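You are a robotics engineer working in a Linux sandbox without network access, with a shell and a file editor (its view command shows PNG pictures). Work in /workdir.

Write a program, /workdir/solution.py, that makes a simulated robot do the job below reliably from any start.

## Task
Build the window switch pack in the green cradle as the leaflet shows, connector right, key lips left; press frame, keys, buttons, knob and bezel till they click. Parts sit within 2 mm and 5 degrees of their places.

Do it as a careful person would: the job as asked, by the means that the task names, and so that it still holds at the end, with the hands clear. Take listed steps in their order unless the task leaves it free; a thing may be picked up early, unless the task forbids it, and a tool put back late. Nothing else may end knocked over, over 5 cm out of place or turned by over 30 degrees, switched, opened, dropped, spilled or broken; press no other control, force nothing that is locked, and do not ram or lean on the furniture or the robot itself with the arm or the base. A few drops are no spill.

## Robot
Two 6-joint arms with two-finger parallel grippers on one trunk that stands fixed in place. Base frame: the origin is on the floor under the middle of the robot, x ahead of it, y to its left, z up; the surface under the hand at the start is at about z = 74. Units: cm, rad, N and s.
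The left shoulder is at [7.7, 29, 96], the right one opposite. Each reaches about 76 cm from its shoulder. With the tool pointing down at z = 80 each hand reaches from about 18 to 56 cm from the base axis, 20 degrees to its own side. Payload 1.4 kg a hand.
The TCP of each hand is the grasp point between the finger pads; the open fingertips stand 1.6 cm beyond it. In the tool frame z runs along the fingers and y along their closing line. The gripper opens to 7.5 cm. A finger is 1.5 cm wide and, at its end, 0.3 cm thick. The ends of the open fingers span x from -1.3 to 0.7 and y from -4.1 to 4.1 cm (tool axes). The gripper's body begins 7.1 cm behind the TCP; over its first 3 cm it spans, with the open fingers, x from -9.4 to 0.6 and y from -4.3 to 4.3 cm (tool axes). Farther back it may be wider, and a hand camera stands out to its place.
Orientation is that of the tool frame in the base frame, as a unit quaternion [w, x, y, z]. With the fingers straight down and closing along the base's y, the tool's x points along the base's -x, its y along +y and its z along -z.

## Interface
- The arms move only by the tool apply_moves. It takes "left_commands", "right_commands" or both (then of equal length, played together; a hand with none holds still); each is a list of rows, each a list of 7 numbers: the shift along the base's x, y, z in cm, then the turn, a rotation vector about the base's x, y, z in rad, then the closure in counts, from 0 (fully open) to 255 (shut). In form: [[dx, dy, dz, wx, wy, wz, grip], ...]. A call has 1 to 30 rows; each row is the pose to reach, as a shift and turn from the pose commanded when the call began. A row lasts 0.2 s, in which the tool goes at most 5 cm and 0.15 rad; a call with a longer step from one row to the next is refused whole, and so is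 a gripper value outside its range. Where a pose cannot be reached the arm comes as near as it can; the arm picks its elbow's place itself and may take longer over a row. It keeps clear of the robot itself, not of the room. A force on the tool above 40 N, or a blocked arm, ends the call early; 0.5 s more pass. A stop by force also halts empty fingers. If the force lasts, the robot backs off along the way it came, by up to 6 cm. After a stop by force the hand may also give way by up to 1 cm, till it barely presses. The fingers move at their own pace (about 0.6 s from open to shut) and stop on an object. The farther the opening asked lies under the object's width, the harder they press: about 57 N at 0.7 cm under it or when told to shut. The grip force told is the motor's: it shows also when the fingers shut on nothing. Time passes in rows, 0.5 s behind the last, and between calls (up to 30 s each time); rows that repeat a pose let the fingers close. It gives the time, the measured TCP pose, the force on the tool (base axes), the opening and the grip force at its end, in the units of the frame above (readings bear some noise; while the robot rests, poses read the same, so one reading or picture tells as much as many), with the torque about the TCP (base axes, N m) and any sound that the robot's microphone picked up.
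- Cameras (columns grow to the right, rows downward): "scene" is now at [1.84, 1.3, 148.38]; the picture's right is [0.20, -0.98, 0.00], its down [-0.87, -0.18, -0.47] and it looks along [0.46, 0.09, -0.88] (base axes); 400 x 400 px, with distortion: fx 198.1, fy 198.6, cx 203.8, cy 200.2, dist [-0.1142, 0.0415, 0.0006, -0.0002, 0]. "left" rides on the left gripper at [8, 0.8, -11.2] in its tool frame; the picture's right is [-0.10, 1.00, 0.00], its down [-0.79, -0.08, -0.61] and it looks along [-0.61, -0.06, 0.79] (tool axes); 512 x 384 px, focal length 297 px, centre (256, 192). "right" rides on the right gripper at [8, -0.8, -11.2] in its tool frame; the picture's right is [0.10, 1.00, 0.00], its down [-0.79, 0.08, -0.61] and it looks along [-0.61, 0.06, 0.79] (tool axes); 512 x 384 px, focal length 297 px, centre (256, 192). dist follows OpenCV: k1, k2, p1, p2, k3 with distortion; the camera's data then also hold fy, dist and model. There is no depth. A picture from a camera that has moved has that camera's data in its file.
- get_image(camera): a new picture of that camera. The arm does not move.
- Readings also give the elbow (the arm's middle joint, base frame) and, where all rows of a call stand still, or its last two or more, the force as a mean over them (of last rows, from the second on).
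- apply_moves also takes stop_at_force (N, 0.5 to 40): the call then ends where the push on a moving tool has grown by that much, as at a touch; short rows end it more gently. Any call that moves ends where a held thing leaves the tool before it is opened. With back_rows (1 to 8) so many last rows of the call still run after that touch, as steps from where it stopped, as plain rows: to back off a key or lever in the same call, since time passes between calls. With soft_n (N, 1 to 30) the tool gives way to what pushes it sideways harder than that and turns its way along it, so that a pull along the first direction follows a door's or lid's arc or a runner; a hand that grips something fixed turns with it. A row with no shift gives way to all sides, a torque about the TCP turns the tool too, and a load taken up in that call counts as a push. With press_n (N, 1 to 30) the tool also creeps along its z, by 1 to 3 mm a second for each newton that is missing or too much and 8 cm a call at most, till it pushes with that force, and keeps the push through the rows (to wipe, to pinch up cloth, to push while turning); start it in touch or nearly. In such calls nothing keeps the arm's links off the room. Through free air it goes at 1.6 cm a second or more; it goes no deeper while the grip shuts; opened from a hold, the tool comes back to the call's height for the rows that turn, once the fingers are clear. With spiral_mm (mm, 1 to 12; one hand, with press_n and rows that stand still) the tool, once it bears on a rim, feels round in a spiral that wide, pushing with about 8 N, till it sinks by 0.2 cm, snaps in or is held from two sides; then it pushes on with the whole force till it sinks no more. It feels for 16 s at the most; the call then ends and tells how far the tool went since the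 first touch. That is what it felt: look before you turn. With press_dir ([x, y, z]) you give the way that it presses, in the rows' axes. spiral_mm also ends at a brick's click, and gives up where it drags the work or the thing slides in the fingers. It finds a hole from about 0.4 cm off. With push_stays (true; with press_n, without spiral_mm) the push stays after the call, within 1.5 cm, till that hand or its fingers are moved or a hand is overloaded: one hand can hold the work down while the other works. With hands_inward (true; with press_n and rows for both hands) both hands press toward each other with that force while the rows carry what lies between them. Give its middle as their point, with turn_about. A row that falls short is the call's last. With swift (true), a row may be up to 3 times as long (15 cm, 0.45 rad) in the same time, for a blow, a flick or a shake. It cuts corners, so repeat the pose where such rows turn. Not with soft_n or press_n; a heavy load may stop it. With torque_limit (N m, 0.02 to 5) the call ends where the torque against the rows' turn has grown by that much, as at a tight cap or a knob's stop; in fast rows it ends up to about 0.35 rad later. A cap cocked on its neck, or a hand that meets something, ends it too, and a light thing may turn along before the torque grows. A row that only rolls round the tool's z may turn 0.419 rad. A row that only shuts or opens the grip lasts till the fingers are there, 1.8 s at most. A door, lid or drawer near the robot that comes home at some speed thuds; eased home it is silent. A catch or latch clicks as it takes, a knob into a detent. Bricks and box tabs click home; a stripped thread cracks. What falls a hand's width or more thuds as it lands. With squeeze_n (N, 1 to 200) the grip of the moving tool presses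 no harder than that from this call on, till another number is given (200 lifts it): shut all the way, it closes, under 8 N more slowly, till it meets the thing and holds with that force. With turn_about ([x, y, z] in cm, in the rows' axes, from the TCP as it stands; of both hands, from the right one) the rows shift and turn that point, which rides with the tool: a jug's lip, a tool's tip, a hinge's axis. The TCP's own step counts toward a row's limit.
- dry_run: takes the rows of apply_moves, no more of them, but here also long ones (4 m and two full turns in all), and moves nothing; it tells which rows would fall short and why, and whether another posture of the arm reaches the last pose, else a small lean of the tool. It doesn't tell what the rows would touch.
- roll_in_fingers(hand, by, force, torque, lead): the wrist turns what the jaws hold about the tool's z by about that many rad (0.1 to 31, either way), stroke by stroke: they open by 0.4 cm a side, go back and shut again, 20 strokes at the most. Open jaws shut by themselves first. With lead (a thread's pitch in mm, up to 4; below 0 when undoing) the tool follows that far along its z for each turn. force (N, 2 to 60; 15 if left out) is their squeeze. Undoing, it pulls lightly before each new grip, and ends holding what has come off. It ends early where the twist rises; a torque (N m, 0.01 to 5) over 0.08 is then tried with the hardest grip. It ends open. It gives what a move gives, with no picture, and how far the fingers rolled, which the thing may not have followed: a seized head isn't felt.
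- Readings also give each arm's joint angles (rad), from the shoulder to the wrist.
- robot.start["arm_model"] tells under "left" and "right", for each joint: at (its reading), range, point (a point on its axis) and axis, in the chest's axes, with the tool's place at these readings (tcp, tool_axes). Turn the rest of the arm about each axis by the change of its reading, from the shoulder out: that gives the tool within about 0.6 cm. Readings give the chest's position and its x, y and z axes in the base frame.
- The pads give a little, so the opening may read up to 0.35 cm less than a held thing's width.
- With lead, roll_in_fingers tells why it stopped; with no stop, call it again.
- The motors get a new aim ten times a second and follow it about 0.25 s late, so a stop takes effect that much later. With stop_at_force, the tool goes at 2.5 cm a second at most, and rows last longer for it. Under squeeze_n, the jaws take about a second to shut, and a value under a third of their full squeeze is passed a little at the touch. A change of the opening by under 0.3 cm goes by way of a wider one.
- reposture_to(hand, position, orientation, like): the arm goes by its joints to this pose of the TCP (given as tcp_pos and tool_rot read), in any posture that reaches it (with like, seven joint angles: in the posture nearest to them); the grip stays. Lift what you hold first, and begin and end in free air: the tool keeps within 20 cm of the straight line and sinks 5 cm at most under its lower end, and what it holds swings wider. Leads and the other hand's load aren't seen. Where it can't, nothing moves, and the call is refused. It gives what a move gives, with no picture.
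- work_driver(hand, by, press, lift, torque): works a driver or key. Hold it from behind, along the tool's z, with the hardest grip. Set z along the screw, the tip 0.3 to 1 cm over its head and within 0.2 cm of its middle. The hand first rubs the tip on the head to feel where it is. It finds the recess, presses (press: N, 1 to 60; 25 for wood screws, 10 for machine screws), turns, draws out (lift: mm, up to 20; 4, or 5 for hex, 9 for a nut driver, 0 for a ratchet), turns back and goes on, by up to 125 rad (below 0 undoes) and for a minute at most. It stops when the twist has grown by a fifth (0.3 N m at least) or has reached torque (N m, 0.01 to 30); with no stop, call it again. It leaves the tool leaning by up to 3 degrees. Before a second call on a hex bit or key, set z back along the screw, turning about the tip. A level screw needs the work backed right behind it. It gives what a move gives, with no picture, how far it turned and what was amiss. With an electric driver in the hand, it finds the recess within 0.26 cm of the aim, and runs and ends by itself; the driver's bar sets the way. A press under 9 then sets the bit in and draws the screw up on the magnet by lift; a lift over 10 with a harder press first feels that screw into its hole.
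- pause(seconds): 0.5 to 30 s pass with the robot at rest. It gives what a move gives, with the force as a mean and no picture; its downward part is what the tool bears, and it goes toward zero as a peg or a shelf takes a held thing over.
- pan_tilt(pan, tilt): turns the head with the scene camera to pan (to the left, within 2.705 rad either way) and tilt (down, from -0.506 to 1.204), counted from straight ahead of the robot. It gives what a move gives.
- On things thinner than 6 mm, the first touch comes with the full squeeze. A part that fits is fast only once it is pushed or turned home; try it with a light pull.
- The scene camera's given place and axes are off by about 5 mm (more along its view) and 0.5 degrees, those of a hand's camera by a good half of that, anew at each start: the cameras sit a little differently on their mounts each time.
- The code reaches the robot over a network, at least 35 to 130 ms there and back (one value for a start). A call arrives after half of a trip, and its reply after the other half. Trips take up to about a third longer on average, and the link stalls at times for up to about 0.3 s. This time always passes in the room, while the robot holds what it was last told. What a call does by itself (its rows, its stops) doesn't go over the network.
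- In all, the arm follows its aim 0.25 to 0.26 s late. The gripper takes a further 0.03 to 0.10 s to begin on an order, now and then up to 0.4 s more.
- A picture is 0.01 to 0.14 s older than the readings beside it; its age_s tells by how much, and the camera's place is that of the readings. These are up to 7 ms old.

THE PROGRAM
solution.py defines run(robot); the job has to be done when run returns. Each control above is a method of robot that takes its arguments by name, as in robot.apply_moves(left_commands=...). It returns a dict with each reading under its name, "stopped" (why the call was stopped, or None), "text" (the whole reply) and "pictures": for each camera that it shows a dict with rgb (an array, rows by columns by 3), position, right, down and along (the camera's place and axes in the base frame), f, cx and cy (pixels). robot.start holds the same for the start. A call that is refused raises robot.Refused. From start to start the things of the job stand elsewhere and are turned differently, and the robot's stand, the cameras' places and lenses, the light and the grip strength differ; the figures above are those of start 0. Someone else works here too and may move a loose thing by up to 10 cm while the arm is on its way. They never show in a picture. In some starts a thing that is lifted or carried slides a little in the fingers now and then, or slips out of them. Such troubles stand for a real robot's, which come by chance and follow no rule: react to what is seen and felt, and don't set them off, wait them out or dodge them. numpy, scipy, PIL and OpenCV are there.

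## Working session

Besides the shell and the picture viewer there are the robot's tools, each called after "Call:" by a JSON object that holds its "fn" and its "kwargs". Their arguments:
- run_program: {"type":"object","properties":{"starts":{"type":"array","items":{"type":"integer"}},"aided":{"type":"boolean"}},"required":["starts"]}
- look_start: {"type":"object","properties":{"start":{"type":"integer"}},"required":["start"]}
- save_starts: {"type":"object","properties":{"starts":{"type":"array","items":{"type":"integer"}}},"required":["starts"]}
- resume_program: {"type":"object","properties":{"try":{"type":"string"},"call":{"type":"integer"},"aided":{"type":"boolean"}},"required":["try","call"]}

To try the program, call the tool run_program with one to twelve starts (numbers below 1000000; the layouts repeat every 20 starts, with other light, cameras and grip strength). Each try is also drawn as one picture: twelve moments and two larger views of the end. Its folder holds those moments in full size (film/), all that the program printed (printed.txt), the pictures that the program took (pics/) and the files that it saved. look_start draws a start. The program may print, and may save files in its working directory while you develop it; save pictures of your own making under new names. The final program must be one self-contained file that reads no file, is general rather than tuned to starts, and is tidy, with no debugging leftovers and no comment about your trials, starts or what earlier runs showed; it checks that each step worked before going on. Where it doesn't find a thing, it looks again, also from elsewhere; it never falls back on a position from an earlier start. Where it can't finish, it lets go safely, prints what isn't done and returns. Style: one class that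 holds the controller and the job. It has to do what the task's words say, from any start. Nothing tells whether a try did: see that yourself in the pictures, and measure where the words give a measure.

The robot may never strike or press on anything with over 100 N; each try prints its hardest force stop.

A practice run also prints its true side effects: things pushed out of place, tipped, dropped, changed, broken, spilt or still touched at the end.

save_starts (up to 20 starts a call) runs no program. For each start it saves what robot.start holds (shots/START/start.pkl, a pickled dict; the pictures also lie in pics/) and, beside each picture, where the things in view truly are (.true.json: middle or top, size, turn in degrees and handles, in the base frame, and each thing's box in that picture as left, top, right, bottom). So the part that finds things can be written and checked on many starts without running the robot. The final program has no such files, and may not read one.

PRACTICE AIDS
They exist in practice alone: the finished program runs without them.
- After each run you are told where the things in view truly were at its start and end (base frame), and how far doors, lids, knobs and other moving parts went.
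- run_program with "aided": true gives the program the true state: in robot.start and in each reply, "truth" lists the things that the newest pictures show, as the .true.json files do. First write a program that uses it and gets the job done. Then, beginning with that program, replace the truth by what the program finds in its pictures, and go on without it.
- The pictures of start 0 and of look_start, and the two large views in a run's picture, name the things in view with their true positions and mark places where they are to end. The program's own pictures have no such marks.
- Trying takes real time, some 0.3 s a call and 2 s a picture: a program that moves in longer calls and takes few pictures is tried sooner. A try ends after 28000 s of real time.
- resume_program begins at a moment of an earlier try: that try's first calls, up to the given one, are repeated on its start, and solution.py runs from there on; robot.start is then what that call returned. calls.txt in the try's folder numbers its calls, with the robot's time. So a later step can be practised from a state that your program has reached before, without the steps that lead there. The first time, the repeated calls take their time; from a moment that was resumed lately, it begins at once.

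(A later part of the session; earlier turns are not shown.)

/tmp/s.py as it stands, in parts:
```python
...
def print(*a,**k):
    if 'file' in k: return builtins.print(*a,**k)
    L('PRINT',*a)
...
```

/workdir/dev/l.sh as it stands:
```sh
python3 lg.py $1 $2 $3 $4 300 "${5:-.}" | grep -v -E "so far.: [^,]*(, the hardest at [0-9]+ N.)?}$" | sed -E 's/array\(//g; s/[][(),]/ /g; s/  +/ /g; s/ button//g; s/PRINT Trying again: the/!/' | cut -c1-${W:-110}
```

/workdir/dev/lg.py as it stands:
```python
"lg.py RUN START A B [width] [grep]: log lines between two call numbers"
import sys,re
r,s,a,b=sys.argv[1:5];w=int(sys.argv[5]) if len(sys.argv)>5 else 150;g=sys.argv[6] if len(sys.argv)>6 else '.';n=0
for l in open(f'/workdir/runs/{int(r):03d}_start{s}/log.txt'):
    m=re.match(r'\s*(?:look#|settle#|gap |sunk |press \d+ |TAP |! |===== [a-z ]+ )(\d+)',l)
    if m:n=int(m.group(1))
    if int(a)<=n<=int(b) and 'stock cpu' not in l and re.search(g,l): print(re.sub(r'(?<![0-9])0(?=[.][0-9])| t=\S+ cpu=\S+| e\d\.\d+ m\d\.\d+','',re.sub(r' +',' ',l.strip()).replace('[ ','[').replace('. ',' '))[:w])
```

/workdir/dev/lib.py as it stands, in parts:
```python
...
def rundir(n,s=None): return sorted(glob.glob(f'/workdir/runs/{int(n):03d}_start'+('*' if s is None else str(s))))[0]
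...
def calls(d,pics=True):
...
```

```bash
cd /workdir/dev; cat src/b_shapes.py; grep -n "def grips_on" -A45 src/*.py | cut -d- -f3- 
```

```text
# ------------------------------------------------------------------------------------------- the parts of the job

TABLE = 74.0
PLATE = 0.75
MAT = (80, 160, 205)
BOTH = (1, -1)
CORNERS = list(itertools.product(BOTH, BOTH))
KEY_COLUMN, BUTTON_COLUMN, ROW = 2.1, 5.8, 1.2
PINS = [(4.2, 1.4), (-4.2, 1.4)]


def cradle_shape():
    def wall(x0, x1, y0, y1, cut_x, cut_y):
        foot = [(x0, y0), (x1, y0), (x1, y1), (x0, y1)]
        top = [(x0 + cut_x, y0 + cut_y), (x1, y0 + cut_y), (x1, y1), (x0 + cut_x, y1)]
        green = (55, 115, 65)
        return [prism(foot, 0, 0.46, green), solid([(*p, 0.46) for p in foot], [(*p, 0.63) for p in top], green)]

    solids = [block(-8.37, 9.19, -4.79, 4.79, -PLATE, 0, (125, 125, 125)),
              block(-3.11, 3.11, -4.57, -3.64, 0, 0.04, (210, 210, 200)), *wall(-7.44, -8.03, -3.14, 3.14, -0.13, 0)]
    for sy in BOTH:
        solids += wall(7.44, 8.03, sy * 1.26, sy * 3.14, 0.13, 0)
    for sx, sy in CORNERS:
        solids += wall(sx * 4.01, sx * 7.44, sy * 2.55, sy * 3.14, 0, sy * 0.13)
        solids.append(disc(0.4 + sx * 7.8, sy * 4.02, 0.38, 0.05, 0.2, (185, 185, 180)))
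    return shape_of(solids)


def rack_shape():
    holes = [slab(0.47, 0.47, 0.85, 0.855, (70, 70, 70), x) for x in (-6, -2, 2, 6)]
    return shape_of([slab(7.63, 1.42, 0, 0.85, (185, 187, 187))] + holes)


def rails_shape():
    rails = [slab(0.4, 6.2, 0.25, 1.24, (185, 187, 187), s * 5.2) for s in BOTH]
    return shape_of([slab(6.21, 6.21, 0, 0.25, (110, 110, 110))] + rails)


def rest_shape():
    rails = [slab(0.5, 2.4, 0.2, 0.98, (185, 187, 187), s * 5.2) for s in BOTH]
    return shape_of([slab(5.7, 2.4, 0, 0.2, (110, 110, 110))] + rails)


def housing_shape():
    grey = (60, 58, 60)
    solids = [slab(7.4, 2.5, 0, 0.55, grey), block(7.4, 8.86, -1.13, 1.13, 0, 0.93, (200, 197, 187))]
    solids += [block(sx * 7.24, sx * 7.4, -2.5, 2.5, 0.55, 1.14, grey) for sx in BOTH]
    solids += [block(sx * 1.52, sx * 7.24, sy * 2.35, sy * 2.5, 0.55, 1.14, grey) for sx, sy in CORNERS]
    return shape_of(solids + [disc(x, y, 0.15, 0.55, 1.8, grey, 6, False) for x, y in PINS])


def board_shape():
    solids = [slab(7.1, 2.2, 0, 0.16, (35, 120, 55))]
    for x, y in PINS:
        solids += [disc(x, y, 0.39, 0.16, 0.165, (205, 210, 200)), disc(x, y, 0.23, -0.005, 0.17, (30, 30, 30), 8)]
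    for (sx, sy), x in itertools.product(CORNERS, (KEY_COLUMN, BUTTON_COLUMN)):
        solids.append(disc(sx * x, sy * ROW, 0.425, 0.16, 0.165, (205, 170, 60)))
    return shape_of(solids)


def pad_shape():
    beige = (215, 207, 187)
    solids = [slab(7.11, 2.21, 0, 0.22, beige)] + [disc(x, y, 0.23, -0.005, 0.225, (40, 40, 40), 8) for x, y in PINS]
    for (sx, sy), x in itertools.product(CORNERS, (KEY_COLUMN, BUTTON_COLUMN)):
        solids.append(disc(sx * x, sy * ROW, 0.435, 0.22, 0.45, beige))
    return shape_of(solids)


def frame_shape():
    white = (225, 222, 210)
    solids = [slab(7.4, 2.51, 0, 0.3, white)] + [disc(x, y, 0.22, -0.005, 0.305, (50, 50, 50), 8) for x, y in PINS]
    for sx, sy in CORNERS:
        post, socket = (sx * BUTTON_COLUMN, sy * ROW), (sx * KEY_COLUMN, sy * ROW)
        solids += [slab(0.55, 0.55, 0.3, 0.7, white, *post), slab(0.31, 0.31, 0.7, 1.3, white, *post),
                   slab(0.85, 0.85, 0.3, 0.62, white, *socket), slab(0.67, 0.67, 0.62, 1.09, white, *socket),
                   slab(0.525, 0.525, 1.09, 1.095, (70, 70, 65), *socket)]
    return shape_of(solids)


def bezel_shape(on_mat):
    grey = (95, 95, 98)
    solids = [slab(0.61, 2.2, 1.25, 1.49, grey)] + [slab(7.5, 2.66, 0, 0.01, np.multiply(MAT, 0.4), probed=False)] * on_mat
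    for s in BOTH:
        solids += [block(s * 3.59, s * 4.98, -2.2, 2.2, 1.25, 1.49, grey),
                   block(s * 6.61, s * 7.79, -2.2, 2.2, 1.25, 1.49, grey),
                   block(-7.79, 7.79, s * 2.2, s * 2.86, 1.25, 1.49, grey),
                   block(-7.79, 7.79, s * 2.66, s * 2.86, 0, 1.25, grey),
                   block(s * 7.5, s * 7.79, -2.66, 2.66, 0, 1.25, grey)]
    solids += [block(sx * 4.98, sx * 6.61, sy * 2.04, sy * 2.2, 1.25, 1.49, grey) for sx, sy in CORNERS]
    return shape_of(solids)


def pusher_shape():
    rings = [[(sx * half, sy * half, z) for sx, sy in ((1, 1), (-1, 1), (-1, -1), (1, -1))]
             for half, z in ((0.29, 0), (0.395, 0.24), (0.395, 1.84), (0.29, 2))]
    return shape_of([solid(a, b, (235, 135, 65)) for a, b in zip(rings, rings[1:])], 0.35)


def key_shape(cap, mark):
    def section(x, low, top):
        return [(x, s * y, z) for s in BOTH for y, z in ((0.925, low), (0.925, top - 0.15), (0.84, top))[::s]]

    sections = [section(-1.38, 1.53, 1.77), section(-0.27, 1.43, 1.76), section(1.04, 1.38, 1.56)]
    arrow = prism([(-0.74, 0), (-0.24, -0.33), (-0.24, 0.33)], 1.765, 1.78, mark)
    hollow = slab(0.9, 0.75, -0.005, 0, (12, 12, 12))
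    return shape_of([slab(1.1, 0.93, 0, 1.45, (40, 45, 50)), arrow, hollow]
                    + [solid(a, b, cap) for a, b in zip(sections, sections[1:])], 0.35)


def button_shape(colour):
    seam = slab(0.695, 0.695, 0.8, 0.86, np.multiply(colour, 0.8), probed=False)
    socket = slab(0.38, 0.38, -0.005, 0, np.multiply(colour, 0.6), probed=False)
    return shape_of([slab(0.69, 0.69, 0, 1.47, colour), seam, socket], 0.35)


def knob_shape():
    black = (35, 42, 48)
    return shape_of([disc(0, 0, 0.735, 0, 1.95, black, 14), disc(0, 0, 0.56, 2.04, 2.06, (165, 165, 165), 12)], 0.35)


def finger_shape(side):
    def ring(up, inner, outer):
        back = -FINGER_HALF - 0.85 * (up - FINGER_SECTIONS[0, 0])
        return [(x, side * y, FINGER_END - up) for x, y in ((FINGER_HALF, inner), (FINGER_HALF, outer), (back, outer), (back, inner))]

    rings = [ring(*section) for section in FINGER_SECTIONS]
    return shape_of([solid(a, b, (60, 62, 62), k < 2) for k, (a, b) in enumerate(zip(rings, rings[1:]))])


FINGER_END, FINGER_HALF = 1.62, 0.65
FINGERTIP = np.array([0, 0, FINGER_END - 0.4])
FINGER_SECTIONS = np.array([(0.22, -0.01, 0.268), (2.85, 0.065, 0.753), (6.68, 0.314, 2.33), (8.92, 0.32, 2.33)])
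FINGERS = [finger_shape(side) for side in BOTH]
FINGER_SKIN = np.array([(x, y, FINGER_END - up) for up in (0, 0.4, 0.8, 1.3, 2, 2.8, 4, 5.5)
                        for x in np.linspace(FINGER_HALF, -FINGER_HALF - 0.8 * up, int(3.6 + min(up, 3) * 1.4))
                        for y in (0, np.interp(up, FINGER_SECTIONS[:, 0], FINGER_SECTIONS[:, 2]))])
FINGER_SPHERES = [(-0.3, 0.6, 0.9), (-1.4, -1.8, 1.8), (-2.6, -4.4, 2.6)]
KNUCKLES = np.array([(x, y * half, z) for x, half, z in ((-9.4, 4.3, -7.1), (9.5, 2, -10)) for y in np.linspace(-1, 1, 5)])
HAND_SPHERES = np.array([(x, y, z, 3.25) for x, z in ((-7.3, -8.3), (-2, -8.65)) for y in (-3.4, 3.4)]
                        + [(-4.4, 0, -13, 4), (-4.4, 0, -17, 4.5), (3.5, 0, -12.5, 1.6), (8.3, 0, -11.6, 1.9)])
PALM = shape_of([block(-9.4, 0.6, -4.3, 4.3, -9.6, -6.2, (60, 62, 62), False),
                 disc(-4.4, 0, 3, -20, -9.6, (60, 62, 62), 8, False)])
SHAPES = {
    "cradle": cradle_shape(), "rack": rack_shape(), "rails": rails_shape(), "rest": rest_shape(),
    "housing": housing_shape(), "board": board_shape(), "pad": pad_shape(), "frame": frame_shape(),
    "bezel": bezel_shape(True), "lifted bezel": bezel_shape(False), "pusher": pusher_shape(), "knob": knob_shape(),
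    "silver key": key_shape((185, 188, 185), (25, 25, 25)), "black key": key_shape((45, 43, 42), (195, 195, 190)),
    "red button": button_shape((185, 50, 45)), "green button": button_shape((55, 145, 75)),
    "blue button": button_shape((55, 85, 175)),
    "stand": shape_of([slab(6.2, 6.2, 0, 0.25, (110, 110, 110), probed=False)]),
    "leaflet": shape_of([block(-22.5, 22.5, 0, 12, -1, 30, (205, 200, 188), False)]),
    "chest": shape_of([block(-12, 16.5, -42, 42, 79, 85.3, (60, 60, 60), False)]),
}

STANDS = ["rack", "rails", "rest"]
LONG = ["housing", "board", "pad", "frame", "bezel"]

# The leaflet's steps: the part, the part that guides it, its place, how far over that place it first meets something,
# and whether it clicks.
STEPS = [Record(kind=kind, base=base, seat=pose((x, y, z)), entry=entry, clicks=clicks) for kind, base, x, y, z, entry, clicks in [
    ("housing", "cradle", 0, 0, 0.8, 0.6, False),
    ("board", "housing", 0, 0, 1.38, 1.2, False),
    ("pad", "housing", 0, 0, 1.52, 1.05, False),
    ("frame", "housing", 0, 0, 1.96, 0.6, True),
    *[("pusher", "frame", sx * KEY_COLUMN, sy * ROW, 1.93, 1.1, False) for sx in (-1, 1) for sy in BOTH],
    *[("silver key", "frame", -KEY_COLUMN, sy * ROW, 2.58, 0.55, True) for sy in BOTH],
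    *[("black key", "frame", KEY_COLUMN, sy * ROW, 2.58, 0.55, True) for sy in BOTH],
    ("red button", "frame", -BUTTON_COLUMN, -ROW, 2.67, 0.65, True),
    ("knob", "frame", -BUTTON_COLUMN, ROW, 2.67, 0.65, True),
    ("green button", "frame", BUTTON_COLUMN, -ROW, 2.67, 0.65, True),
    ("blue button", "frame", BUTTON_COLUMN, ROW, 2.67, 0.65, True),
    ("bezel", "frame", 0, 0, 2.0, 1.5, True),
]]

# Where a part is taken from above: x or (x, y), the directions (degrees from x) that the hand may face, the width between the
# fingers, the height of the top there, and how deep the fingertips go below it. With the first of these it is built in.
ALONG, ACROSS_IT, ALL_ROUND = (0, 180), (90, 270), (0, 90, 180, 270)
HANDLES = {
    "housing": [((-2.5, 2.5), ALONG, 5.0, 1.15, [0.9]), ((-5.8, 5.8), ALONG, 5.0, 1.15, [0.95]),
                ((-7.32,), ACROSS_IT, 0.16, 1.15, [0.55]), ((8.05,), ACROSS_IT, 1.62, 1.15, [0.58])],
    "board": [((0,), ALONG, 4.4, 0.16, [0.6, 0.4, 0.16]), ((-6.6, -5.8, -3, 3, 5.8, 6.6), ALONG, 4.4, 0.16, [0.65, 0.16])],
    "pad": [((0,), ALONG, 4.42, 0.22, [0.7, 0.45, 0.22]), ((-6.6, -5.8, -3, 3, 5.8, 6.6), ALONG, 4.42, 0.22, [0.7, 0.22])],
    "frame": [((0,), ALONG, 5.0, 0.3, [0.65, 0.3]), ((-4, 4), ALONG, 5.0, 0.3, [0.7, 0.3])],
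    "bezel": [((0,), ALONG, 5.72, 1.49, [1.05]), ((-6, -3, 3, 6), ALONG, 5.72, 1.49, [1.2]),
              (list(itertools.product((-4.28, 0, 4.28), (-1.2, 0, 1.2))), ACROSS_IT, 1.3, 1.49, [0.7])],
    "pusher": [((0,), ALL_ROUND, 0.8, 2.0, [0.95])],
    "key": [((0,), ALONG, 1.88, 1.76, [1.05]), ((-0.5, 0.5), ALONG, 1.88, 1.76, [1.05])],
    "button": [((0,), ALL_ROUND, 1.4, 1.47, [1.0])],
    "knob": [((0,), range(0, 360, 15), 1.48, 2.05, [1.15])],
}

# Where a finger may press on a part.
PRESS_SPOTS = {
    "housing": [(x, -0.3, 0.58) for x in (0, -5.5, 5.5)], "board": [(x, 1.0, 0.16) for x in (0, -2.6, 2.6)],
    "pad": [(0, 1.0, 0.22), (-4, -0.3, 0.22), (4, -0.3, 0.22)], "frame": [(x, 0, 0.3) for x in (0, -4.1, 4.1)],
    "bezel": [(x, 0, 1.49) for x in (0, -4.3, 4.2)], "pusher": [(0, 0, 2.0)], "key": [(0, 0, 1.74)],
    "button": [(0, 0, 1.47)], "knob": [(0, 0, 2.05)],
}

# The faces that a part may lie on, as turns from upright, each with the angle (degrees) after which it looks the same.
ON_SIDE, ON_END, ON_TOP = rotation((np.pi / 2, 0, 0)), rotation((0, np.pi / 2, 0)), rotation((np.pi, 0, 0))
ROCKING = (0.08, 0.08)  # by how much a part that lies on a sloping face may be raised and may lean
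LIES = {
    "pusher": [(np.eye(3), 90), (ON_END, 180)],
    "knob": [(np.eye(3), 15), (ON_END, 360), (ON_TOP, 15)],
    "button": [(np.eye(3), 90), (ON_END, 360), (ON_TOP, 90)],
    "key": [(turn, 360) for turn in (np.eye(3), ON_SIDE, ON_SIDE.T, ON_END, ON_END.T, ON_TOP)],
    **dict.fromkeys(["board", "pad", "frame"], [(np.eye(3), 180), (ON_TOP, 180)]),
    **dict.fromkeys(["housing", "bezel"], [(np.eye(3), 180), (ON_TOP, 180), (ON_SIDE, 360)]),
}
src/e_kin.py:163:def grips_on(kind):
    """The ways to hold a part: tool poses in its frame, widths, costs, and whether it can be built in so."""
    grips, low, high, pitches = [], SHAPES[kind].low, SHAPES[kind].high, np.radians(np.arange(-30, 51, 5))
    for rank, (places, facings, width, top, bites) in enumerate(HANDLES[kind.split()[-1]]):
        for place, facing, bite, pitch in itertools.product(places, np.radians(facings), bites, pitches):
            x, y = np.append(place, 0)[:2]
            cost = (bites[0] - bite) * (2 + 12 * abs(pitch)) + 0.04 * abs(x) + abs(y) + 0.8 * (rank > 1)
            grips.append((grip_from_above(x, y, top - bite, facing, pitch), width, cost, rank == 0))
    if kind in LONG:
        width, top = HANDLES[kind][0][2:4]
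        fallen = [(ON_TOP, width, top / 2 - min(0.9, high[2])), (ON_SIDE, top, width / 2 - 1.4), (ON_SIDE.T, top, width / 2 - 1.4)]
        for (lie, across, level), x, facing, pitch in itertools.product(fallen[:3 if top > 1 else 1], (-5.8, -4.2, -2.5, 2.5, 4.2, 5.8),
                                                                        np.radians(ALONG), pitches[2::2]):
            tool = pose((0, 0, top / 2), lie.T) @ grip_from_above(x, 0, level, facing, pitch)
            grips.append((tool, across, 0.2 * abs(abs(x) - 4.2) + 4 * abs(pitch) * (high[2] < 0.5), False))
    else:
        sides = [rotation((0, 0, yaw)) for yaw in np.radians(ALL_ROUND)] + [ON_SIDE, ON_SIDE.T]
        for side, pitch, rise in itertools.product(sides, np.radians(np.arange(5, 360, 15)), (0, 0.3) if kind == "pusher" else (0,)):
            turn, middle = side @ tool_turn(0, pitch), (low + high) / 2 + (0, 0, rise)
            room = ((high - low) / 2 - FINGER_HALF * np.abs(turn[:, 0])) / np.abs(turn[:, 2]).clip(0.01)
            depth = min(0.4, room[np.abs(turn[:, 2]) > 0.6].min())
            grips.append((pose(middle + turn[:, 2] * (depth - FINGER_END), turn), abs(turn[:, 1] @ (high - low)),
                          0.2 + 0.4 * ("key" in kind and abs(turn[1, 1]) < 0.5), False))
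    return Record(**dict(zip(("tools", "widths", "costs", "final"), map(np.array, zip(*grips)))))
```

```bash
cd /workdir/dev; W=150 sh l.sh 037 99 61 110 '.' | head -40; S=640 python3 show.py 037 99 31:xx+ 65:xx+ 76:xx+ 80:xx+
```

```text
look#61 l .1 -0 .1 .1 0 0 r -.4 .8 -.1 .1 0 -.1 *cra.93 *hou.81
seat -.3 -.5 0 -.1 .1 .1 .81 46.8 11.2 75.7 -45.0 0 74.8 76.6 
===== board 61 166.2
plan board@ -21.6 4.8 -0 -2/0 s.88x75 'left' 0 3.8 True 
look#65 l .4 -.2 -.2 -.1 0 0 *boa.91
settle#66 .3 .5 .1 .4
settle#67 -1.7 -.5 -.2 1 -.2 -.4 -.2 .3
gap 72 4.29 4.4 .1 -0 .4 -0 -.2 0 
look#73 l .8 -.4 -.1 -0 .2 -0 *boa1.00 held -.4 -1 -.2 -.3 .3 -.9 
look#76 l -.2 0 -.3 -0 .1 0 *boa.96 held -.1 -1.1 1 -.1 -.6 -1 
look#81 l .3 .4 -1.4 .1 .1 0 *boa.24
- lost board@ -20.8 3.1 1.2 -0/0 s.24x101
view -26 3. left
look#84 l -.4 -.2 .4 -0 -.1 .1 
+ new board@ -20.8 3.3 .8 -0/24 s.98x213
plan board@ -20.8 3.3 .8 -0/24 s.98x213 'left' 18 .5 False 
look#86 l -.2 .8 -.3 -0 .1 .2 rai.57 *boa1.00
settle#87 .4 .5 -.4 .5
settle#88 .1 0 6 3 .2 .7 6.6 2.6
! fingers have not caught the board.
plan board@ -20.9 3.4 .9 -0/23 s1.00x163 'left' 36 1.2 False 
look#100 l .2 .8 -.7 .2 .2 .1 fra.50 *boa.97
settle#101 -.4 .7 .5 .5
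settle#102 -1.7 0 6.9 3 -1.8 -.1 7.4 4.1
! fingers have not caught the board.
plan board@ -20.9 3.3 .9 -0/24 s.97x159 'left' 5 1.2 False 
```

View /tmp/m.png

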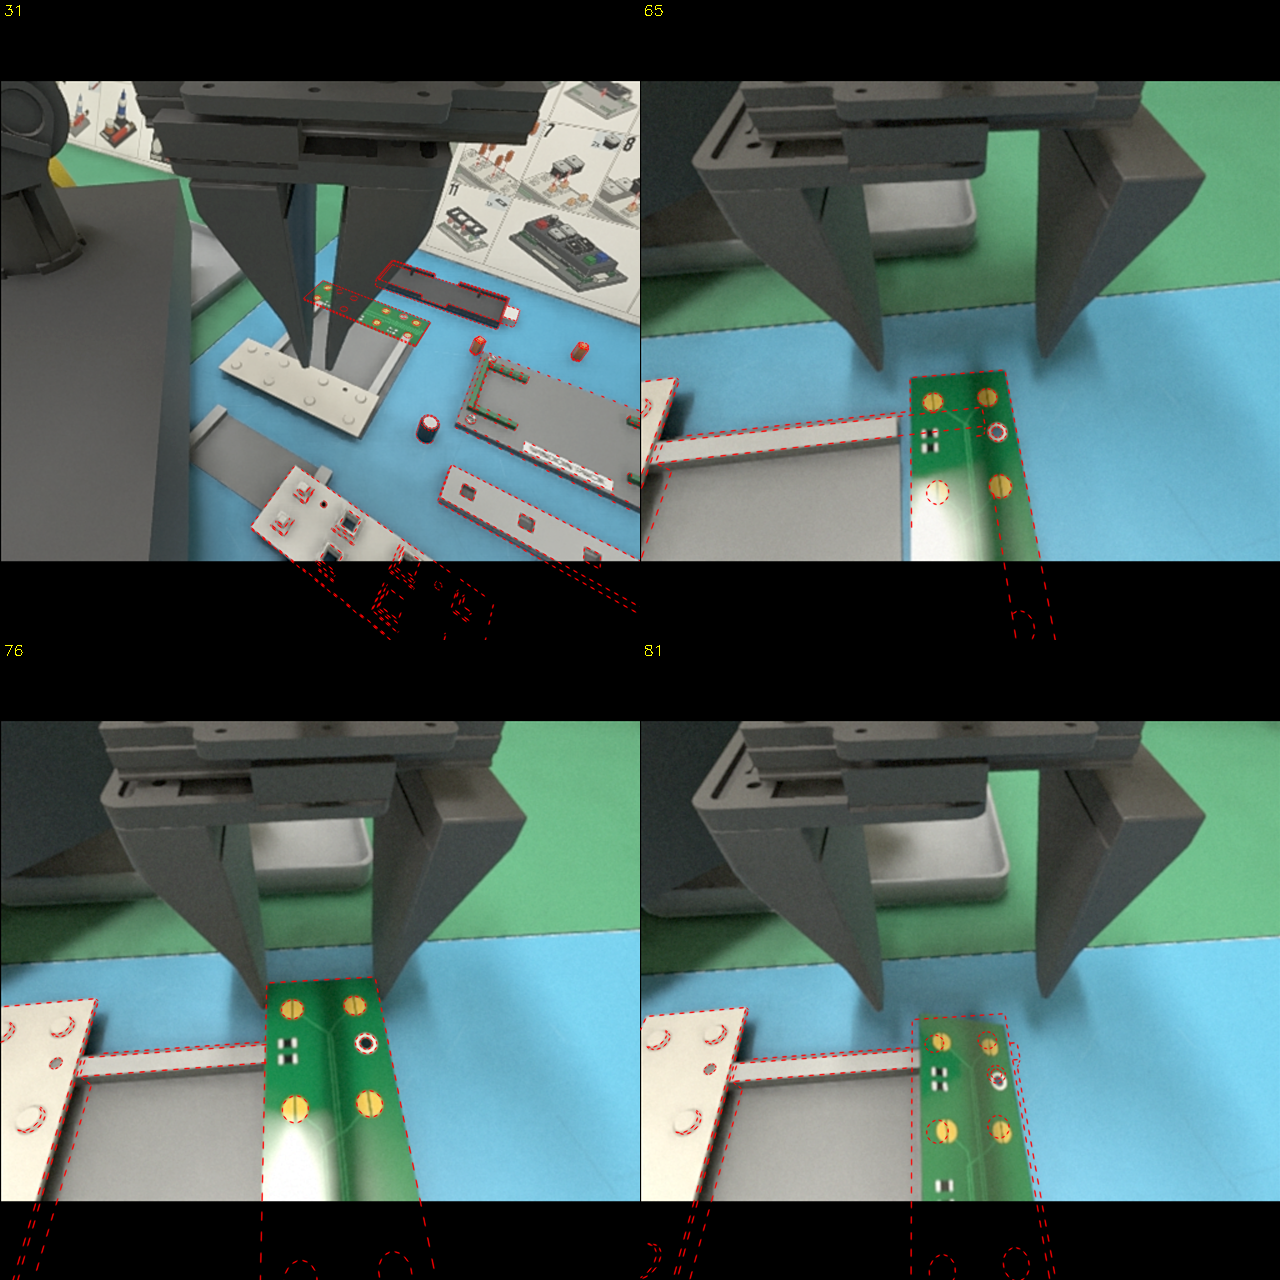

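```bash
cd /workdir/dev; cat e13.py; echo ------; cat e16.py; echo -----; cat tap.py; sed -n 228,240p src/g_see.py
```

```text
import builtins
def print(*a,**k):
    if 'file' in k: return builtins.print(*a,**k)
    L('PRINT',*a)
class Dev2(Dev):
    def tr(s,th):
        c=[x for x in getattr(s.robot,'__dict__').get('truth',[]) if NAMES.get(x['name'])==th.kind]
        if c: x=min(c,key=lambda x:norm(x['centre']-world(th)[:3,3]));return x['centre'],x['yaw'],x['tilt'],x['foot_top_z']
    def build_in(s,step): L('=====',step.kind,s.robot.n,s.robot.t);s.step=step;return super().build_in(step)
    def align(s,arm,step,sc): super().align(arm,step,sc);L('sunk',s.robot.n,s.rel(arm,step))
    def press(s,arm,T,p,f,*a): r=super().press(arm,T,p,f,*a);L('press',f,s.robot.n,((moved(s.tool(arm),p)-moved(T,p))@s.bench.local[:3,:3]*10).round(1));return r
    def take_hold(s,arm,plan,w): super().take_hold(arm,plan,w);L('gap',s.robot.n,arm.gap,plan.width,mm(inverse(plan.grip),arm.held.local))
    def seat_error(s,th,st): e=super().seat_error(th,st);L('seat',mm(s.seat(st),world(th)),round(th.share,2),s.tr(th));return e
    def tap(s,spot,*a): L('TAP',s.robot.n,spot,*a);return super().tap(spot,*a)
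    def view_point(s,p,*a,**k): r=super().view_point(p,*a,**k);L('  view',moved(inverse(s.bench.local),p)[:2].round(),r and r.name);return r
    def survey(s,v,h): super().survey(v,h);s.robot.mark('survey',n=s.robot.n,clutter=s.clutter,promise=s.promise,bare=s.bare)
def run(robot):
    t=Tap(robot); b=Dev2(t)
    try: b.build();builtins.print(len(b.built),b.snaps,b.pops)
    except Exception: L(traceback.format_exc()); builtins.print('EXC',len(b.built))
------
J=np.array([[0.3916, 1.2983, 0.5571, 0.9968, 2.0971, 0.8039], [0.3892, 1.2685, 0.5746, 1.0015, 2.097, 0.8009], [0.3882, 1.249, 0.527, 1.0683, 2.0958, 0.7993], [0.3877, 1.207, 0.527, 1.1103, 2.0947, 0.7988], [0.3874, 1.1822, 0.5271, 1.1352, 2.094, 0.7985], [0.3873, 1.1719, 0.5271, 1.1455, 2.0937, 0.7984], [0.3839, 1.0999, 0.6899, 1.0491, 2.0387, 0.7442], [0.3804, 1.0058, 0.8688, 0.953, 2.0087, 0.6904], [0.377, 0.9118, 1.0477, 0.8569, 1.9788, 0.6365], [0.374, 0.8508, 1.1595, 0.7956, 1.9488, 0.5832], [0.3709, 0.7897, 1.2712, 0.7343, 1.9188, 0.53], [0.3662, 0.7001, 1.4309, 0.6442, 1.859, 0.4252], [0.3638, 0.6359, 1.5434, 0.5769, 1.7999, 0.3228], [0.3659, 0.5949, 1.6152, 0.5276, 1.7418, 0.223], [0.3846, 0.5763, 1.6495, 0.4936, 1.685, 0.126], [0.3917, 0.6167, 1.6439, 0.4726, 1.6297, 0.0315], [0.4006, 0.6495, 1.5858, 0.4633, 1.5755, -0.061], [0.4111, 0.6931, 1.5207, 0.4862, 1.5221, -0.1523], [0.4224, 0.7537, 1.4266, 0.5109, 1.469, -0.2431], [0.4335, 0.8289, 1.306, 0.5361, 1.4162, -0.3341], [0.4399, 0.8802, 1.2219, 0.5565, 1.3845, -0.389], [0.4424, 0.9027, 1.1845, 0.5662, 1.3712, -0.412], [0.4426, 0.9105, 1.226, 0.514, 1.3714, -0.4115], [0.4429, 0.9269, 1.2462, 0.4772, 1.3726, -0.4099], [0.443, 0.9376, 1.2569, 0.4557, 1.3733, -0.4089], [0.4431, 0.9423, 1.261, 0.4469, 1.3736, -0.4085], [0.4431, 0.9423, 1.261, 0.4469, 1.3736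, -0.4085], [0.4431, 0.9423, 1.261, 0.4469, 1.3736, -0.4085]])

def run(robot):
    np.set_printoptions(suppress=True,linewidth=200)
    b=SwitchPackBuilder(robot);a,o=b.arms;J[:,1]-=.35;J[:,0]-=.35
    b.anchor(o);b.send(o,[solve_joints(o.links,o.folded)[0]]);b.anchor(a)
    def go(tag,aims):
        b.send(a,list(aims));e=(1e3*(a.aim-a.joints)).round();b.note(robot.pause(seconds=1));print(tag,e,(1e3*(a.aim-a.joints)).round(),round(b.reply['left_tcp_pos'][2]-chain(a.links,a.aim)[0][2,3],1))
    go(0,[J[0]]*3);i=1
    for k in (5,8,10,12,14,16,18,27): go(k,J[i:k+1]);i=k+1
    go(0,J[::-1]);go(14,J[:15]);go(0,J[14::-1]);go(17,J[:18])
-----


# ======== DEV HARNESS
import pickle, time, traceback, re, os
LOG=open('log.txt','w')
np.set_printoptions(precision=2,suppress=True,linewidth=220)
def L(*a): print(*a,file=LOG,flush=True)
USUAL=re.compile(r"(left|right)_(tcp_pos|tool_rot|ft_force|mean force|torque|finger_gap|grip_force|joint angles|elbow)|stopped|text|time|chest|head pan|pictures|taken|truth|(left|right) joints allow")
class Tap:
    def __init__(s,robot):
        s.r=robot; s.start=robot.start; s.Refused=robot.Refused; s.n=0; s.f=open('calls.pkl','wb'); pickle.dump(('start',{},dict(robot.start)),s.f); s.t=0; s.odd=[]
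    def mark(s,tag,**kw): pickle.dump(('mark',dict(kw,tag=tag),None),s.f); s.f.flush()
    def __getattr__(s,name):
        def call(**kw):
            s.n+=1
            out=getattr(s.r,name)(**kw); o=dict(out)
            o['pictures']={c:{**p,'rgb':None} for c,p in (out.get('pictures') or {}).items()}; o['n']=s.n
            pickle.dump((name,kw,o),s.f); s.f.flush(); s.t=out.get('time',s.t)
            if out.get('truth'): s.truth=out['truth']
            odd={k:v for k,v in out.items() if not USUAL.match(k)}
            if out.get('stopped'): odd['stopped']=out['stopped']
            if odd and not (name=='dry_run' and not any('short' in k for k in odd)): L('   !',s.n,name,str(odd)[:300]); s.odd.append(odd)
            return out
        return call
NAMES={'dark grey housing':'housing','green circuit board':'board','silicone key pad':'pad','white guide frame':'frame','grey trim bezel':'bezel','orange pusher':'pusher','silver window key':'silver key','black window key':'black key','red push button':'red button','green push button':'green button','blue push button':'blue button','black mirror knob':'knob'}
def mm(a,b): return (offset(a,b)*[10,10,10,57.3,57.3,57.3]).round(1)
def desc(t): return f"{t.kind}@{t.local[:3,3].round(1)}{np.degrees(heading(t.local)):.0f}/{np.degrees(np.arccos(np.clip(t.local[2,2],-1,1))):.0f} s{t.share:.2f}x{t.count:.0f}"
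class Dev(SwitchPackBuilder):
    def snapshot(s,tag,views):
        s.robot.mark(tag,n=s.robot.n,cams=[world(v) for v in views],bench=s.bench.local,mat=s.mat,leaflet=s.room[1].local,things=[dict(kind=t.kind,pose=world(t),share=t.share,count=t.count,sigma=t.sigma,held=t.parent is not s.bench,built=t.step is not None) for t in s.things],
            arms=[dict(hand=a.hand.local,mount=a.mount.local,gap=a.gap if a.held else a.opening,zero=a.zero,joints=a.joints,lead=a.lead,opening=a.opening) for a in s.arms])
    def look(s,arms,focus=()):
        t=time.process_time(); v=super().look(arms,focus); s.snapshot('look',v)
        L(f' look#{s.robot.n} t={s.robot.t} cpu={time.process_time()-t:.1f}',*[f'{a.name[0]}{mm(np.eye(4),a.trim)}' for a in arms],' '.join(f"{'*'*among(t,focus)}{t.kind[:3]}{t.share:.2f}" for t in s.things if t.count and (among(t,focus) or t.share<.6)),*[f'held{mm(a.held.prior,a.held.local)}' for a in arms if a.held]); return v
    def plan(s,t,st):
        p=super().plan(t,st); L('plan',desc(t),p and (p.arm.name,round(-np.degrees(np.arcsin((world(t)@p.grip)[2,0]))),round(float(p.cost),1),p.rest is not None)); return p
    def settle(s,arm,target,point,m,tries=8):
        n=s.robot.n;e=lambda:((moved(s.tool(arm),point)-moved(target,point))*10).round(1);a=e();r=super().settle(arm,target,point,m,tries);L(f'   settle#{n}',a,*([s.robot.n-n,e()] if s.robot.n>n else []),round(r,1));return r
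    def rel(s,arm,step): return mm(s.seat(step),s.tool(arm)@arm.held.local)
    def take_stock(s,view,*a):
        t=time.process_time(); old=list(s.things); super().take_stock(view,*a); s.snapshot('stock',[view])
        for x in old:
            if not among(x,s.things): L('   - lost',desc(x))
        for x in s.things:
            if not among(x,old): L('   + new',desc(x),f"e{getattr(x,'error',0):.2f} m{getattr(x,'merit',0):.2f}")
        if time.process_time()-t>.2: L(f'   stock cpu={time.process_time()-t:.1f}')
        for arm, local in zip(self.arms, seen):
            arm.hand.local = self.bench.local @ local
            if among(arm, arms):
                arm.trim = inverse(self.tool(arm)) @ arm.hand.local

    def missing(self):
        kinds = STANDS + [step.kind for step in STEPS]
        for thing in self.built + [thing for thing in self.things if not among(thing, self.built)]:
            if thing.kind in kinds:
                kinds.remove(thing.kind)
        return kinds

    def take_stock(self, view, spared=None):
```

```bash
cd /workdir/dev; grep -n "def flat_candidates" -B1 -A42 src/d_find.py | cut -d- -f2-; grep -n "def is_well_seen" -A12 src/*.py | cut -d- -f3-; python3 - <<'E'
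exec(open('lib.py').read())
C=calls(rundir(37,99),False)
for t in C[0][2]['truth']: print({k:v for k,v in t.items() if k not in('box',)})
E
```

```text
92:def flat_candidates(view, kinds, centre, radius, hidden, most=3, step=0.5):
    """Likely places and headings of large flat things, from the picture laid flat on the table."""
    line = np.arange(-radius, radius + step, step)
    grid = np.stack([*np.meshgrid(line, line), np.zeros((len(line),) * 2)], -1)
    sheets = [pose((*centre[:2], TABLE + 1.2), (0, 0, yaw)) for yaw in np.radians(np.arange(0, 180, 7.5))]
    source = cv2.GaussianBlur(np.dstack([tones(view.soft), view.usable * ~hidden]), (0, 0), view.focal / 250)
    projections = (project(view, moved(sheet, grid)) for sheet in sheets)
    flat = np.array([sample(source, pixels) * (depth > 1)[..., None] for pixels, depth in projections])
    found = []
    for kind in kinds:
        model, weights = top_view(kind, step)
        scores = agreement(flat[..., :7], flat[..., 7], 0.55, model, weights)
        peaks = np.argwhere((scores == ndimage.maximum_filter(scores, (3, 9, 17))) & (scores > 0.05))
        places = []
        for k, row, column in peaks[np.argsort(-scores[tuple(peaks.T)])]:
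            place = sheets[k] @ pose(grid[row + len(model) // 2, column + model.shape[1] // 2])
            if len(places) < most and all(norm(place[:2, 3] - other[:2, 3]) > 3.5 for other in places):
                places.append(place)
        found += [(kind, place) for place in places]
    return found


def surroundings(view, bench, hidden):
    """The mat's extent in the bench's frame, and the leaflet and the walls as things to keep clear of."""
    across, away = np.arange(-60, 60, 0.5), np.arange(-40, 64, 0.5)
    grid = np.stack([*np.meshgrid(across, away), np.zeros((len(away), len(across)))], -1)
    pixels = project(view, moved(world(bench), grid))[0]
    colours = sample(view.soft * (view.usable * ~hidden)[..., None], pixels)
    mat = ndimage.binary_opening(mat_coloured(colours) & (colours[..., 2] > 70), np.ones((3, 3)))
    labels = ndimage.label(ndimage.binary_dilation(mat, iterations=4))[0]
    mat &= labels == np.bincount(labels[mat]).argmax()
    low, high = np.percentile(grid[mat][:, :2], (0.3, 99.7), axis=0)
    walls = [block(high[0] + 1, high[0] + 30, -90, 90, -1, 90, MAT), block(-90, 90, high[1] + 6, high[1] + 30, -1, 90, MAT)]
    things = [node(np.eye(4), bench, shape_of([wall], 50)) for wall in walls]

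    paper = (colours.min(-1) > 95) & (colours[..., 0] > 0.85 * colours[..., 2]) & (grid[..., 1] > 8)
    beyond = ndimage.uniform_filter1d(paper * 1.0, 30, axis=0, origin=-15)
    foot = paper & ~np.roll(paper, 1, 0) & np.roll(mat, 3, 0) & (beyond > 0.3)
    x, y = grid[foot & (grid[..., 1] < high[1] - 3)][:, :2].T
    lines = [(slope, level) for slope in np.arange(-0.3, 0.3, 0.015) for level in np.arange(40, 8, -0.25)]
    slope, level = max(lines, key=lambda line: np.exp(-((y - line[0] * x - line[1]) / 0.6) ** 2).sum())
    rows, columns = np.searchsorted(away, level + slope * across) + np.arange(1, 5)[:, None], np.arange(len(across))
    strip = (paper[rows, columns].any(0) * 1.0 - mat[rows[-1], columns]) * (across > low[0]) * (across < high[0])
src/d_find.py:196:def is_well_seen(view, thing, least_share=0.7):
    """Whether most of a large thing is in the picture, and its fit agrees with it."""
    in_view = sample(view.usable, project(view, moved(world(thing), thing.shape.mids))[0]).mean()
    return thing.share > least_share and thing.count > 45 and in_view > 0.6


def colour_patches(view, surprise):
    """Unexplained patches of the picture in the colours of small parts: the kinds each may be, its pixel, its radius."""
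    seen, patches = tones(view.soft), []
    kinds_by_tone = [["pusher"], ["red button"], ["green button"], ["blue button"], ["silver key", "black key", "knob"]]
    for kinds, tone in zip(kinds_by_tone, [*cv2.split(seen[..., 1:5]), seen[..., 5] + seen[..., 6]]):
        mask = cv2.morphologyEx((tone * surprise > 0.3).astype(np.uint8), cv2.MORPH_CLOSE, np.ones((3, 3)))
        thickness = cv2.GaussianBlur(cv2.distanceTransform(mask, cv2.DIST_L2, 3), (0, 0), 1)
{'name': 'dark grey housing', 'centre': [44.7, 30.5, 74.9], 'size': [16.2, 5.0, 1.8], 'yaw': -45.0, 'tilt': 0, 'foot_top_z': [74.0, 75.8]}
{'name': 'green circuit board', 'centre': [34.5, 30.3, 74.1], 'size': [14.2, 4.4, 0.2], 'yaw': -46.0, 'tilt': 0, 'foot_top_z': [74.0, 74.2]}
{'name': 'silicone key pad', 'centre': [24.6, 20.9, 75.5], 'size': [14.2, 4.4, 0.4], 'yaw': -43.0, 'tilt': 0, 'foot_top_z': [75.3, 75.7]}
{'name': 'orange pusher', 'centre': [53.0, 18.5, 75.0], 'size': [0.8, 0.8, 2.0], 'yaw': 51.0, 'tilt': 0, 'foot_top_z': [74.0, 76.0]}
{'name': 'orange pusher', 'centre': [47.6, -3.3, 75.0], 'size': [0.8, 0.8, 2.0], 'yaw': 118.0, 'tilt': 0, 'foot_top_z': [74.0, 76.0]}
{'name': 'orange pusher', 'centre': [43.4, 21.5, 75.0], 'size': [0.8, 0.8, 2.0], 'yaw': 108.0, 'tilt': 0, 'foot_top_z': [74.0, 76.0]}
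{'name': 'orange pusher', 'centre': [53.7, -2.5, 75.0], 'size': [0.8, 0.8, 2.0], 'yaw': -153.0, 'tilt': 0, 'foot_top_z': [74.0, 76.0]}
{'name': 'white guide frame', 'centre': [26.3, 6.2, 75.3], 'size': [14.8, 5.0, 1.4], 'yaw': -47.0, 'tilt': 5, 'foot_top_z': [74.0, 76.6]}
{'name': 'silver window key', 'centre': [58.6, 3.7, 74.9], 'size': [2.5, 1.9, 1.8], 'yaw': -38.0, 'tilt': 0, 'foot_top_z': [74.0, 75.8]}
{'name': 'silver window key', 'centre': [56.4, 7.3, 74.9], 'size': [2.5, 1.9, 1.8], 'yaw': -45.0, 'tilt': 0, 'foot_top_z': [74.0, 75.8]}
{'name': 'black window key', 'centre': [52.4, 1.4, 74.9], 'size': [2.5, 1.9, 1.8], 'yaw': -171.0, 'tilt': 0, 'foot_top_z': [74.0, 75.8]}
{'name': 'black window key', 'centre': [56.8, -5.8, 74.9], 'size': [2.5, 1.9, 1.8], 'yaw': -94.0, 'tilt': 0, 'foot_top_z': [74.0, 75.8]}
{'name': 'red push button', 'centre': [63.2, 0.1, 74.7], 'size': [1.4, 1.4, 1.5], 'yaw': 34.0, 'tilt': 0, 'foot_top_z': [74.0, 75.5]}
{'name': 'blue push button', 'centre': [32.7, -2.1, 74.7], 'size': [1.4, 1.4, 1.5], 'yaw': 108.0, 'tilt': 0, 'foot_top_z': [74.0, 75.5]}
{'name': 'green push button', 'centre': [46.4, -8.4, 74.7], 'size': [1.4, 1.4, 1.5], 'yaw': -18.0, 'tilt': 0, 'foot_top_z': [74.0, 75.5]}
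{'name': 'black mirror knob', 'centre': [34.2, 14.0, 75.0], 'size': [1.5, 1.5, 2.0], 'yaw': 40.0, 'tilt': 0, 'foot_top_z': [74.0, 76.0]}
```

```bash
cd /workdir; for d in runs/03[05-7]_start* runs/02[89]_start*; do s=${d##*start}; echo "$((s%20)) ${d#runs/} $(grep -h 'new rails' $d/log.txt | sed -E 's/.*rails@//; s/ e0.*//' | tr -s ' ' | tr '\n' '|')"; done | sort -n | cut -c1-140
```

```text
0 028_start60 [-20.8 -2.2 0. ]180/0 s0.94x86|
0 030_start80 [-20.8 -3.9 -0. ]180/0 s1.00x159|
0 036_start100 
0 037_start120 [-20.9 -3.9 0. ]180/0 s0.85x160|
1 028_start61 [-20.7 -3.9 -0. ]180/0 s1.00x86|
1 029_start61 [-20.8 -3.9 0. ]180/0 s0.87x93|
1 035_start81 [-20.8 -7.7 -0. ]-180/0 s0.76x113|[-20.8 -3.9 -0. ]180/0 s0.98x65|
1 037_start101 [-20.8 -4.6 -0. ]180/0 s0.99x68|
2 028_start42 [-20.8 -3.9 0. ]180/0 s0.99x91|
2 028_start62 [-20.8 -3.8 0. ]180/0 s1.00x89|
2 030_start82 [-20.8 -3.8 0. ]180/0 s1.00x88|
2 036_start102 [-20.8 -3.9 0. ]180/0 s1.00x91|
3 029_start63 [-20.8 -3.9 0. ]180/0 s0.99x138|
3 035_start83 
3 037_start103 [-20.8 -3.9 0. ]-180/0 s0.98x89|
4 029_start64 [-20.9 -3.9 0. ]-180/0 s1.00x124|
4 035_start84 [-20.8 -3.9 0. ]-180/0 s1.00x112|
4 037_start104 [-20.8 -3.9 -0. ]180/0 s0.76x106|
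5 029_start65 [-20.7 -5.5 -0. ]180/0 s0.85x66|
5 035_start85 [-20.8 -3.9 -0. ]180/0 s0.82x206|
5 037_start105 [-20.8 -3.9 -0. ]-180/0 s0.99x133|
6 029_start66 [-20.8 -3.9 0. ]180/0 s0.99x125|
6 035_start86 [-20.8 -3.9 0. ]-180/0 s0.99x150|
6 037_start106 [-20.8 -3.8 -0. ]89/0 s0.80x62|[-20.8 -3.9 -0. ]180/0 s0.83x212|
7 029_start67 
7 030_start67 [-20.8 -3.9 -0. ]180/0 s0.81x189|
7 030_start87 [-20.8 -3.9 0. ]180/0 s0.76x193|
7 036_start107 [-20.8 -3.9 0. ]180/0 s0.99x197|
8 028_start48 [-20.8 -3.9 0. ]180/0 s1.00x73|
8 029_start68 [-20.8 -3.9 0. ]180/0 s1.00x82|
8 035_start88 [-20.8 -3.9 0. ]180/0 s1.00x69|
8 037_start108 [-20.8 -3.9 -0. ]180/0 s0.96x125|
9 028_start49 [-20.8 -3.8 0. ]180/0 s0.98x77|
9 029_start69 [-20.8 -3.8 0. ]180/0 s0.75x196|
9 035_start89 [-20.8 -3.8 -0. ]180/0 s0.74x201|
9 037_start109 [-20.8 -3.9 0. ]180/0 s0.99x81|
10 028_start50 [-20.8 -3.2 -0. ]180/0 s0.71x59|
10 028_start70 [-20.8 -4.5 0. ]90/0 s0.77x55|
10 030_start90 [-20.9 -4.5 0. ]89/0 s0.75x56|
10 036_start110 [-20.8 -4. 0. ]180/0 s1.00x66|
11 028_start51 [-20.8 -3.9 0. ]-180/0 s1.00x93|
11 028_start71 [-20.9 -3.9 0. ]180/0 s1.00x149|
11 030_start91 [-20.8 -3.9 0. ]-180/0 s1.00x59|
11 036_start111 [-20.8 -3.9 -0. ]180/0 s0.75x228|
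12 028_start52 [-20.8 -3.9 0. ]180/0 s0.99x70|
12 029_start72 [-20.8 -3.4 0. ]180/0 s0.92x75|
12 035_start92 [-20.9 -3.8 -0. ]-180/0 s0.99x218|
12 037_start112 [-20.8 -3.9 -0. ]-180/0 s1.00x92|
13 028_start53 [-20.8 -3.9 0. ]180/0 s0.74x230|
13 029_start73 [-20.8 -3.9 -0. ]-180/0 s0.71x182|
13 030_start93 [-20.8 -3.9 0. ]180/0 s0.78x260|
13 035_start93 [-20.8 -3.9 0. ]180/0 s0.84x185|
13 036_start113 [-20.8 -3.9 0. ]-180/0 s0.74x199|
14 029_start74 [-20.8 -3.9 -0. ]-180/0 s0.98x88|
14 035_start94 [-20.8 -3.9 0. ]180/0 s0.99x86|
14 036_start94 [-20.8 -3.9 0. ]-180/0 s0.99x81|
15 029_start75 [-20.8 -3.9 -0. ]-180/0 s0.77x93|
15 030_start95 [-20.8 -3.9 -0. ]-180/0 s0.71x189|
15 036_start115 [-20.8 -3.8 0. ]180/0 s0.97x205|
16 030_start76 [-20.8 -3.8 -0. ]180/0 s0.86x191|
16 035_start96 [-20.8 -3.9 0. ]180/0 s0.75x111|
16 037_start116 [-20.8 -3.9 -0. ]-180/0 s0.85x192|
17 030_start77 [-20.8 -3.9 -0. ]-180/0 s1.00x195|
17 035_start97 [-20.7 -3.9 -0. ]-180/0 s0.73x108|
17 036_start117 [-20.9 -3.9 -0. ]-180/0 s1.00x214|
17 036_start97 
18 030_start78 [-20.8 -4. 0. ]-180/0 s0.98x161|
18 036_start98 [-20.8 -3.9 0. ]-180/0 s0.77x153|
19 030_start79 [-20.8 -3.9 -0. ]180/0 s0.96x159|
19 036_start99 [-20.9 -3.9 -0. ]-180/0 s0.71x190|
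19 037_start119 [-20.8 -3.9 0. ]180/0 s0.78x123|
19 037_start99 [-20.8 -0.2 -0. ]180/0 s0.78x141|
```

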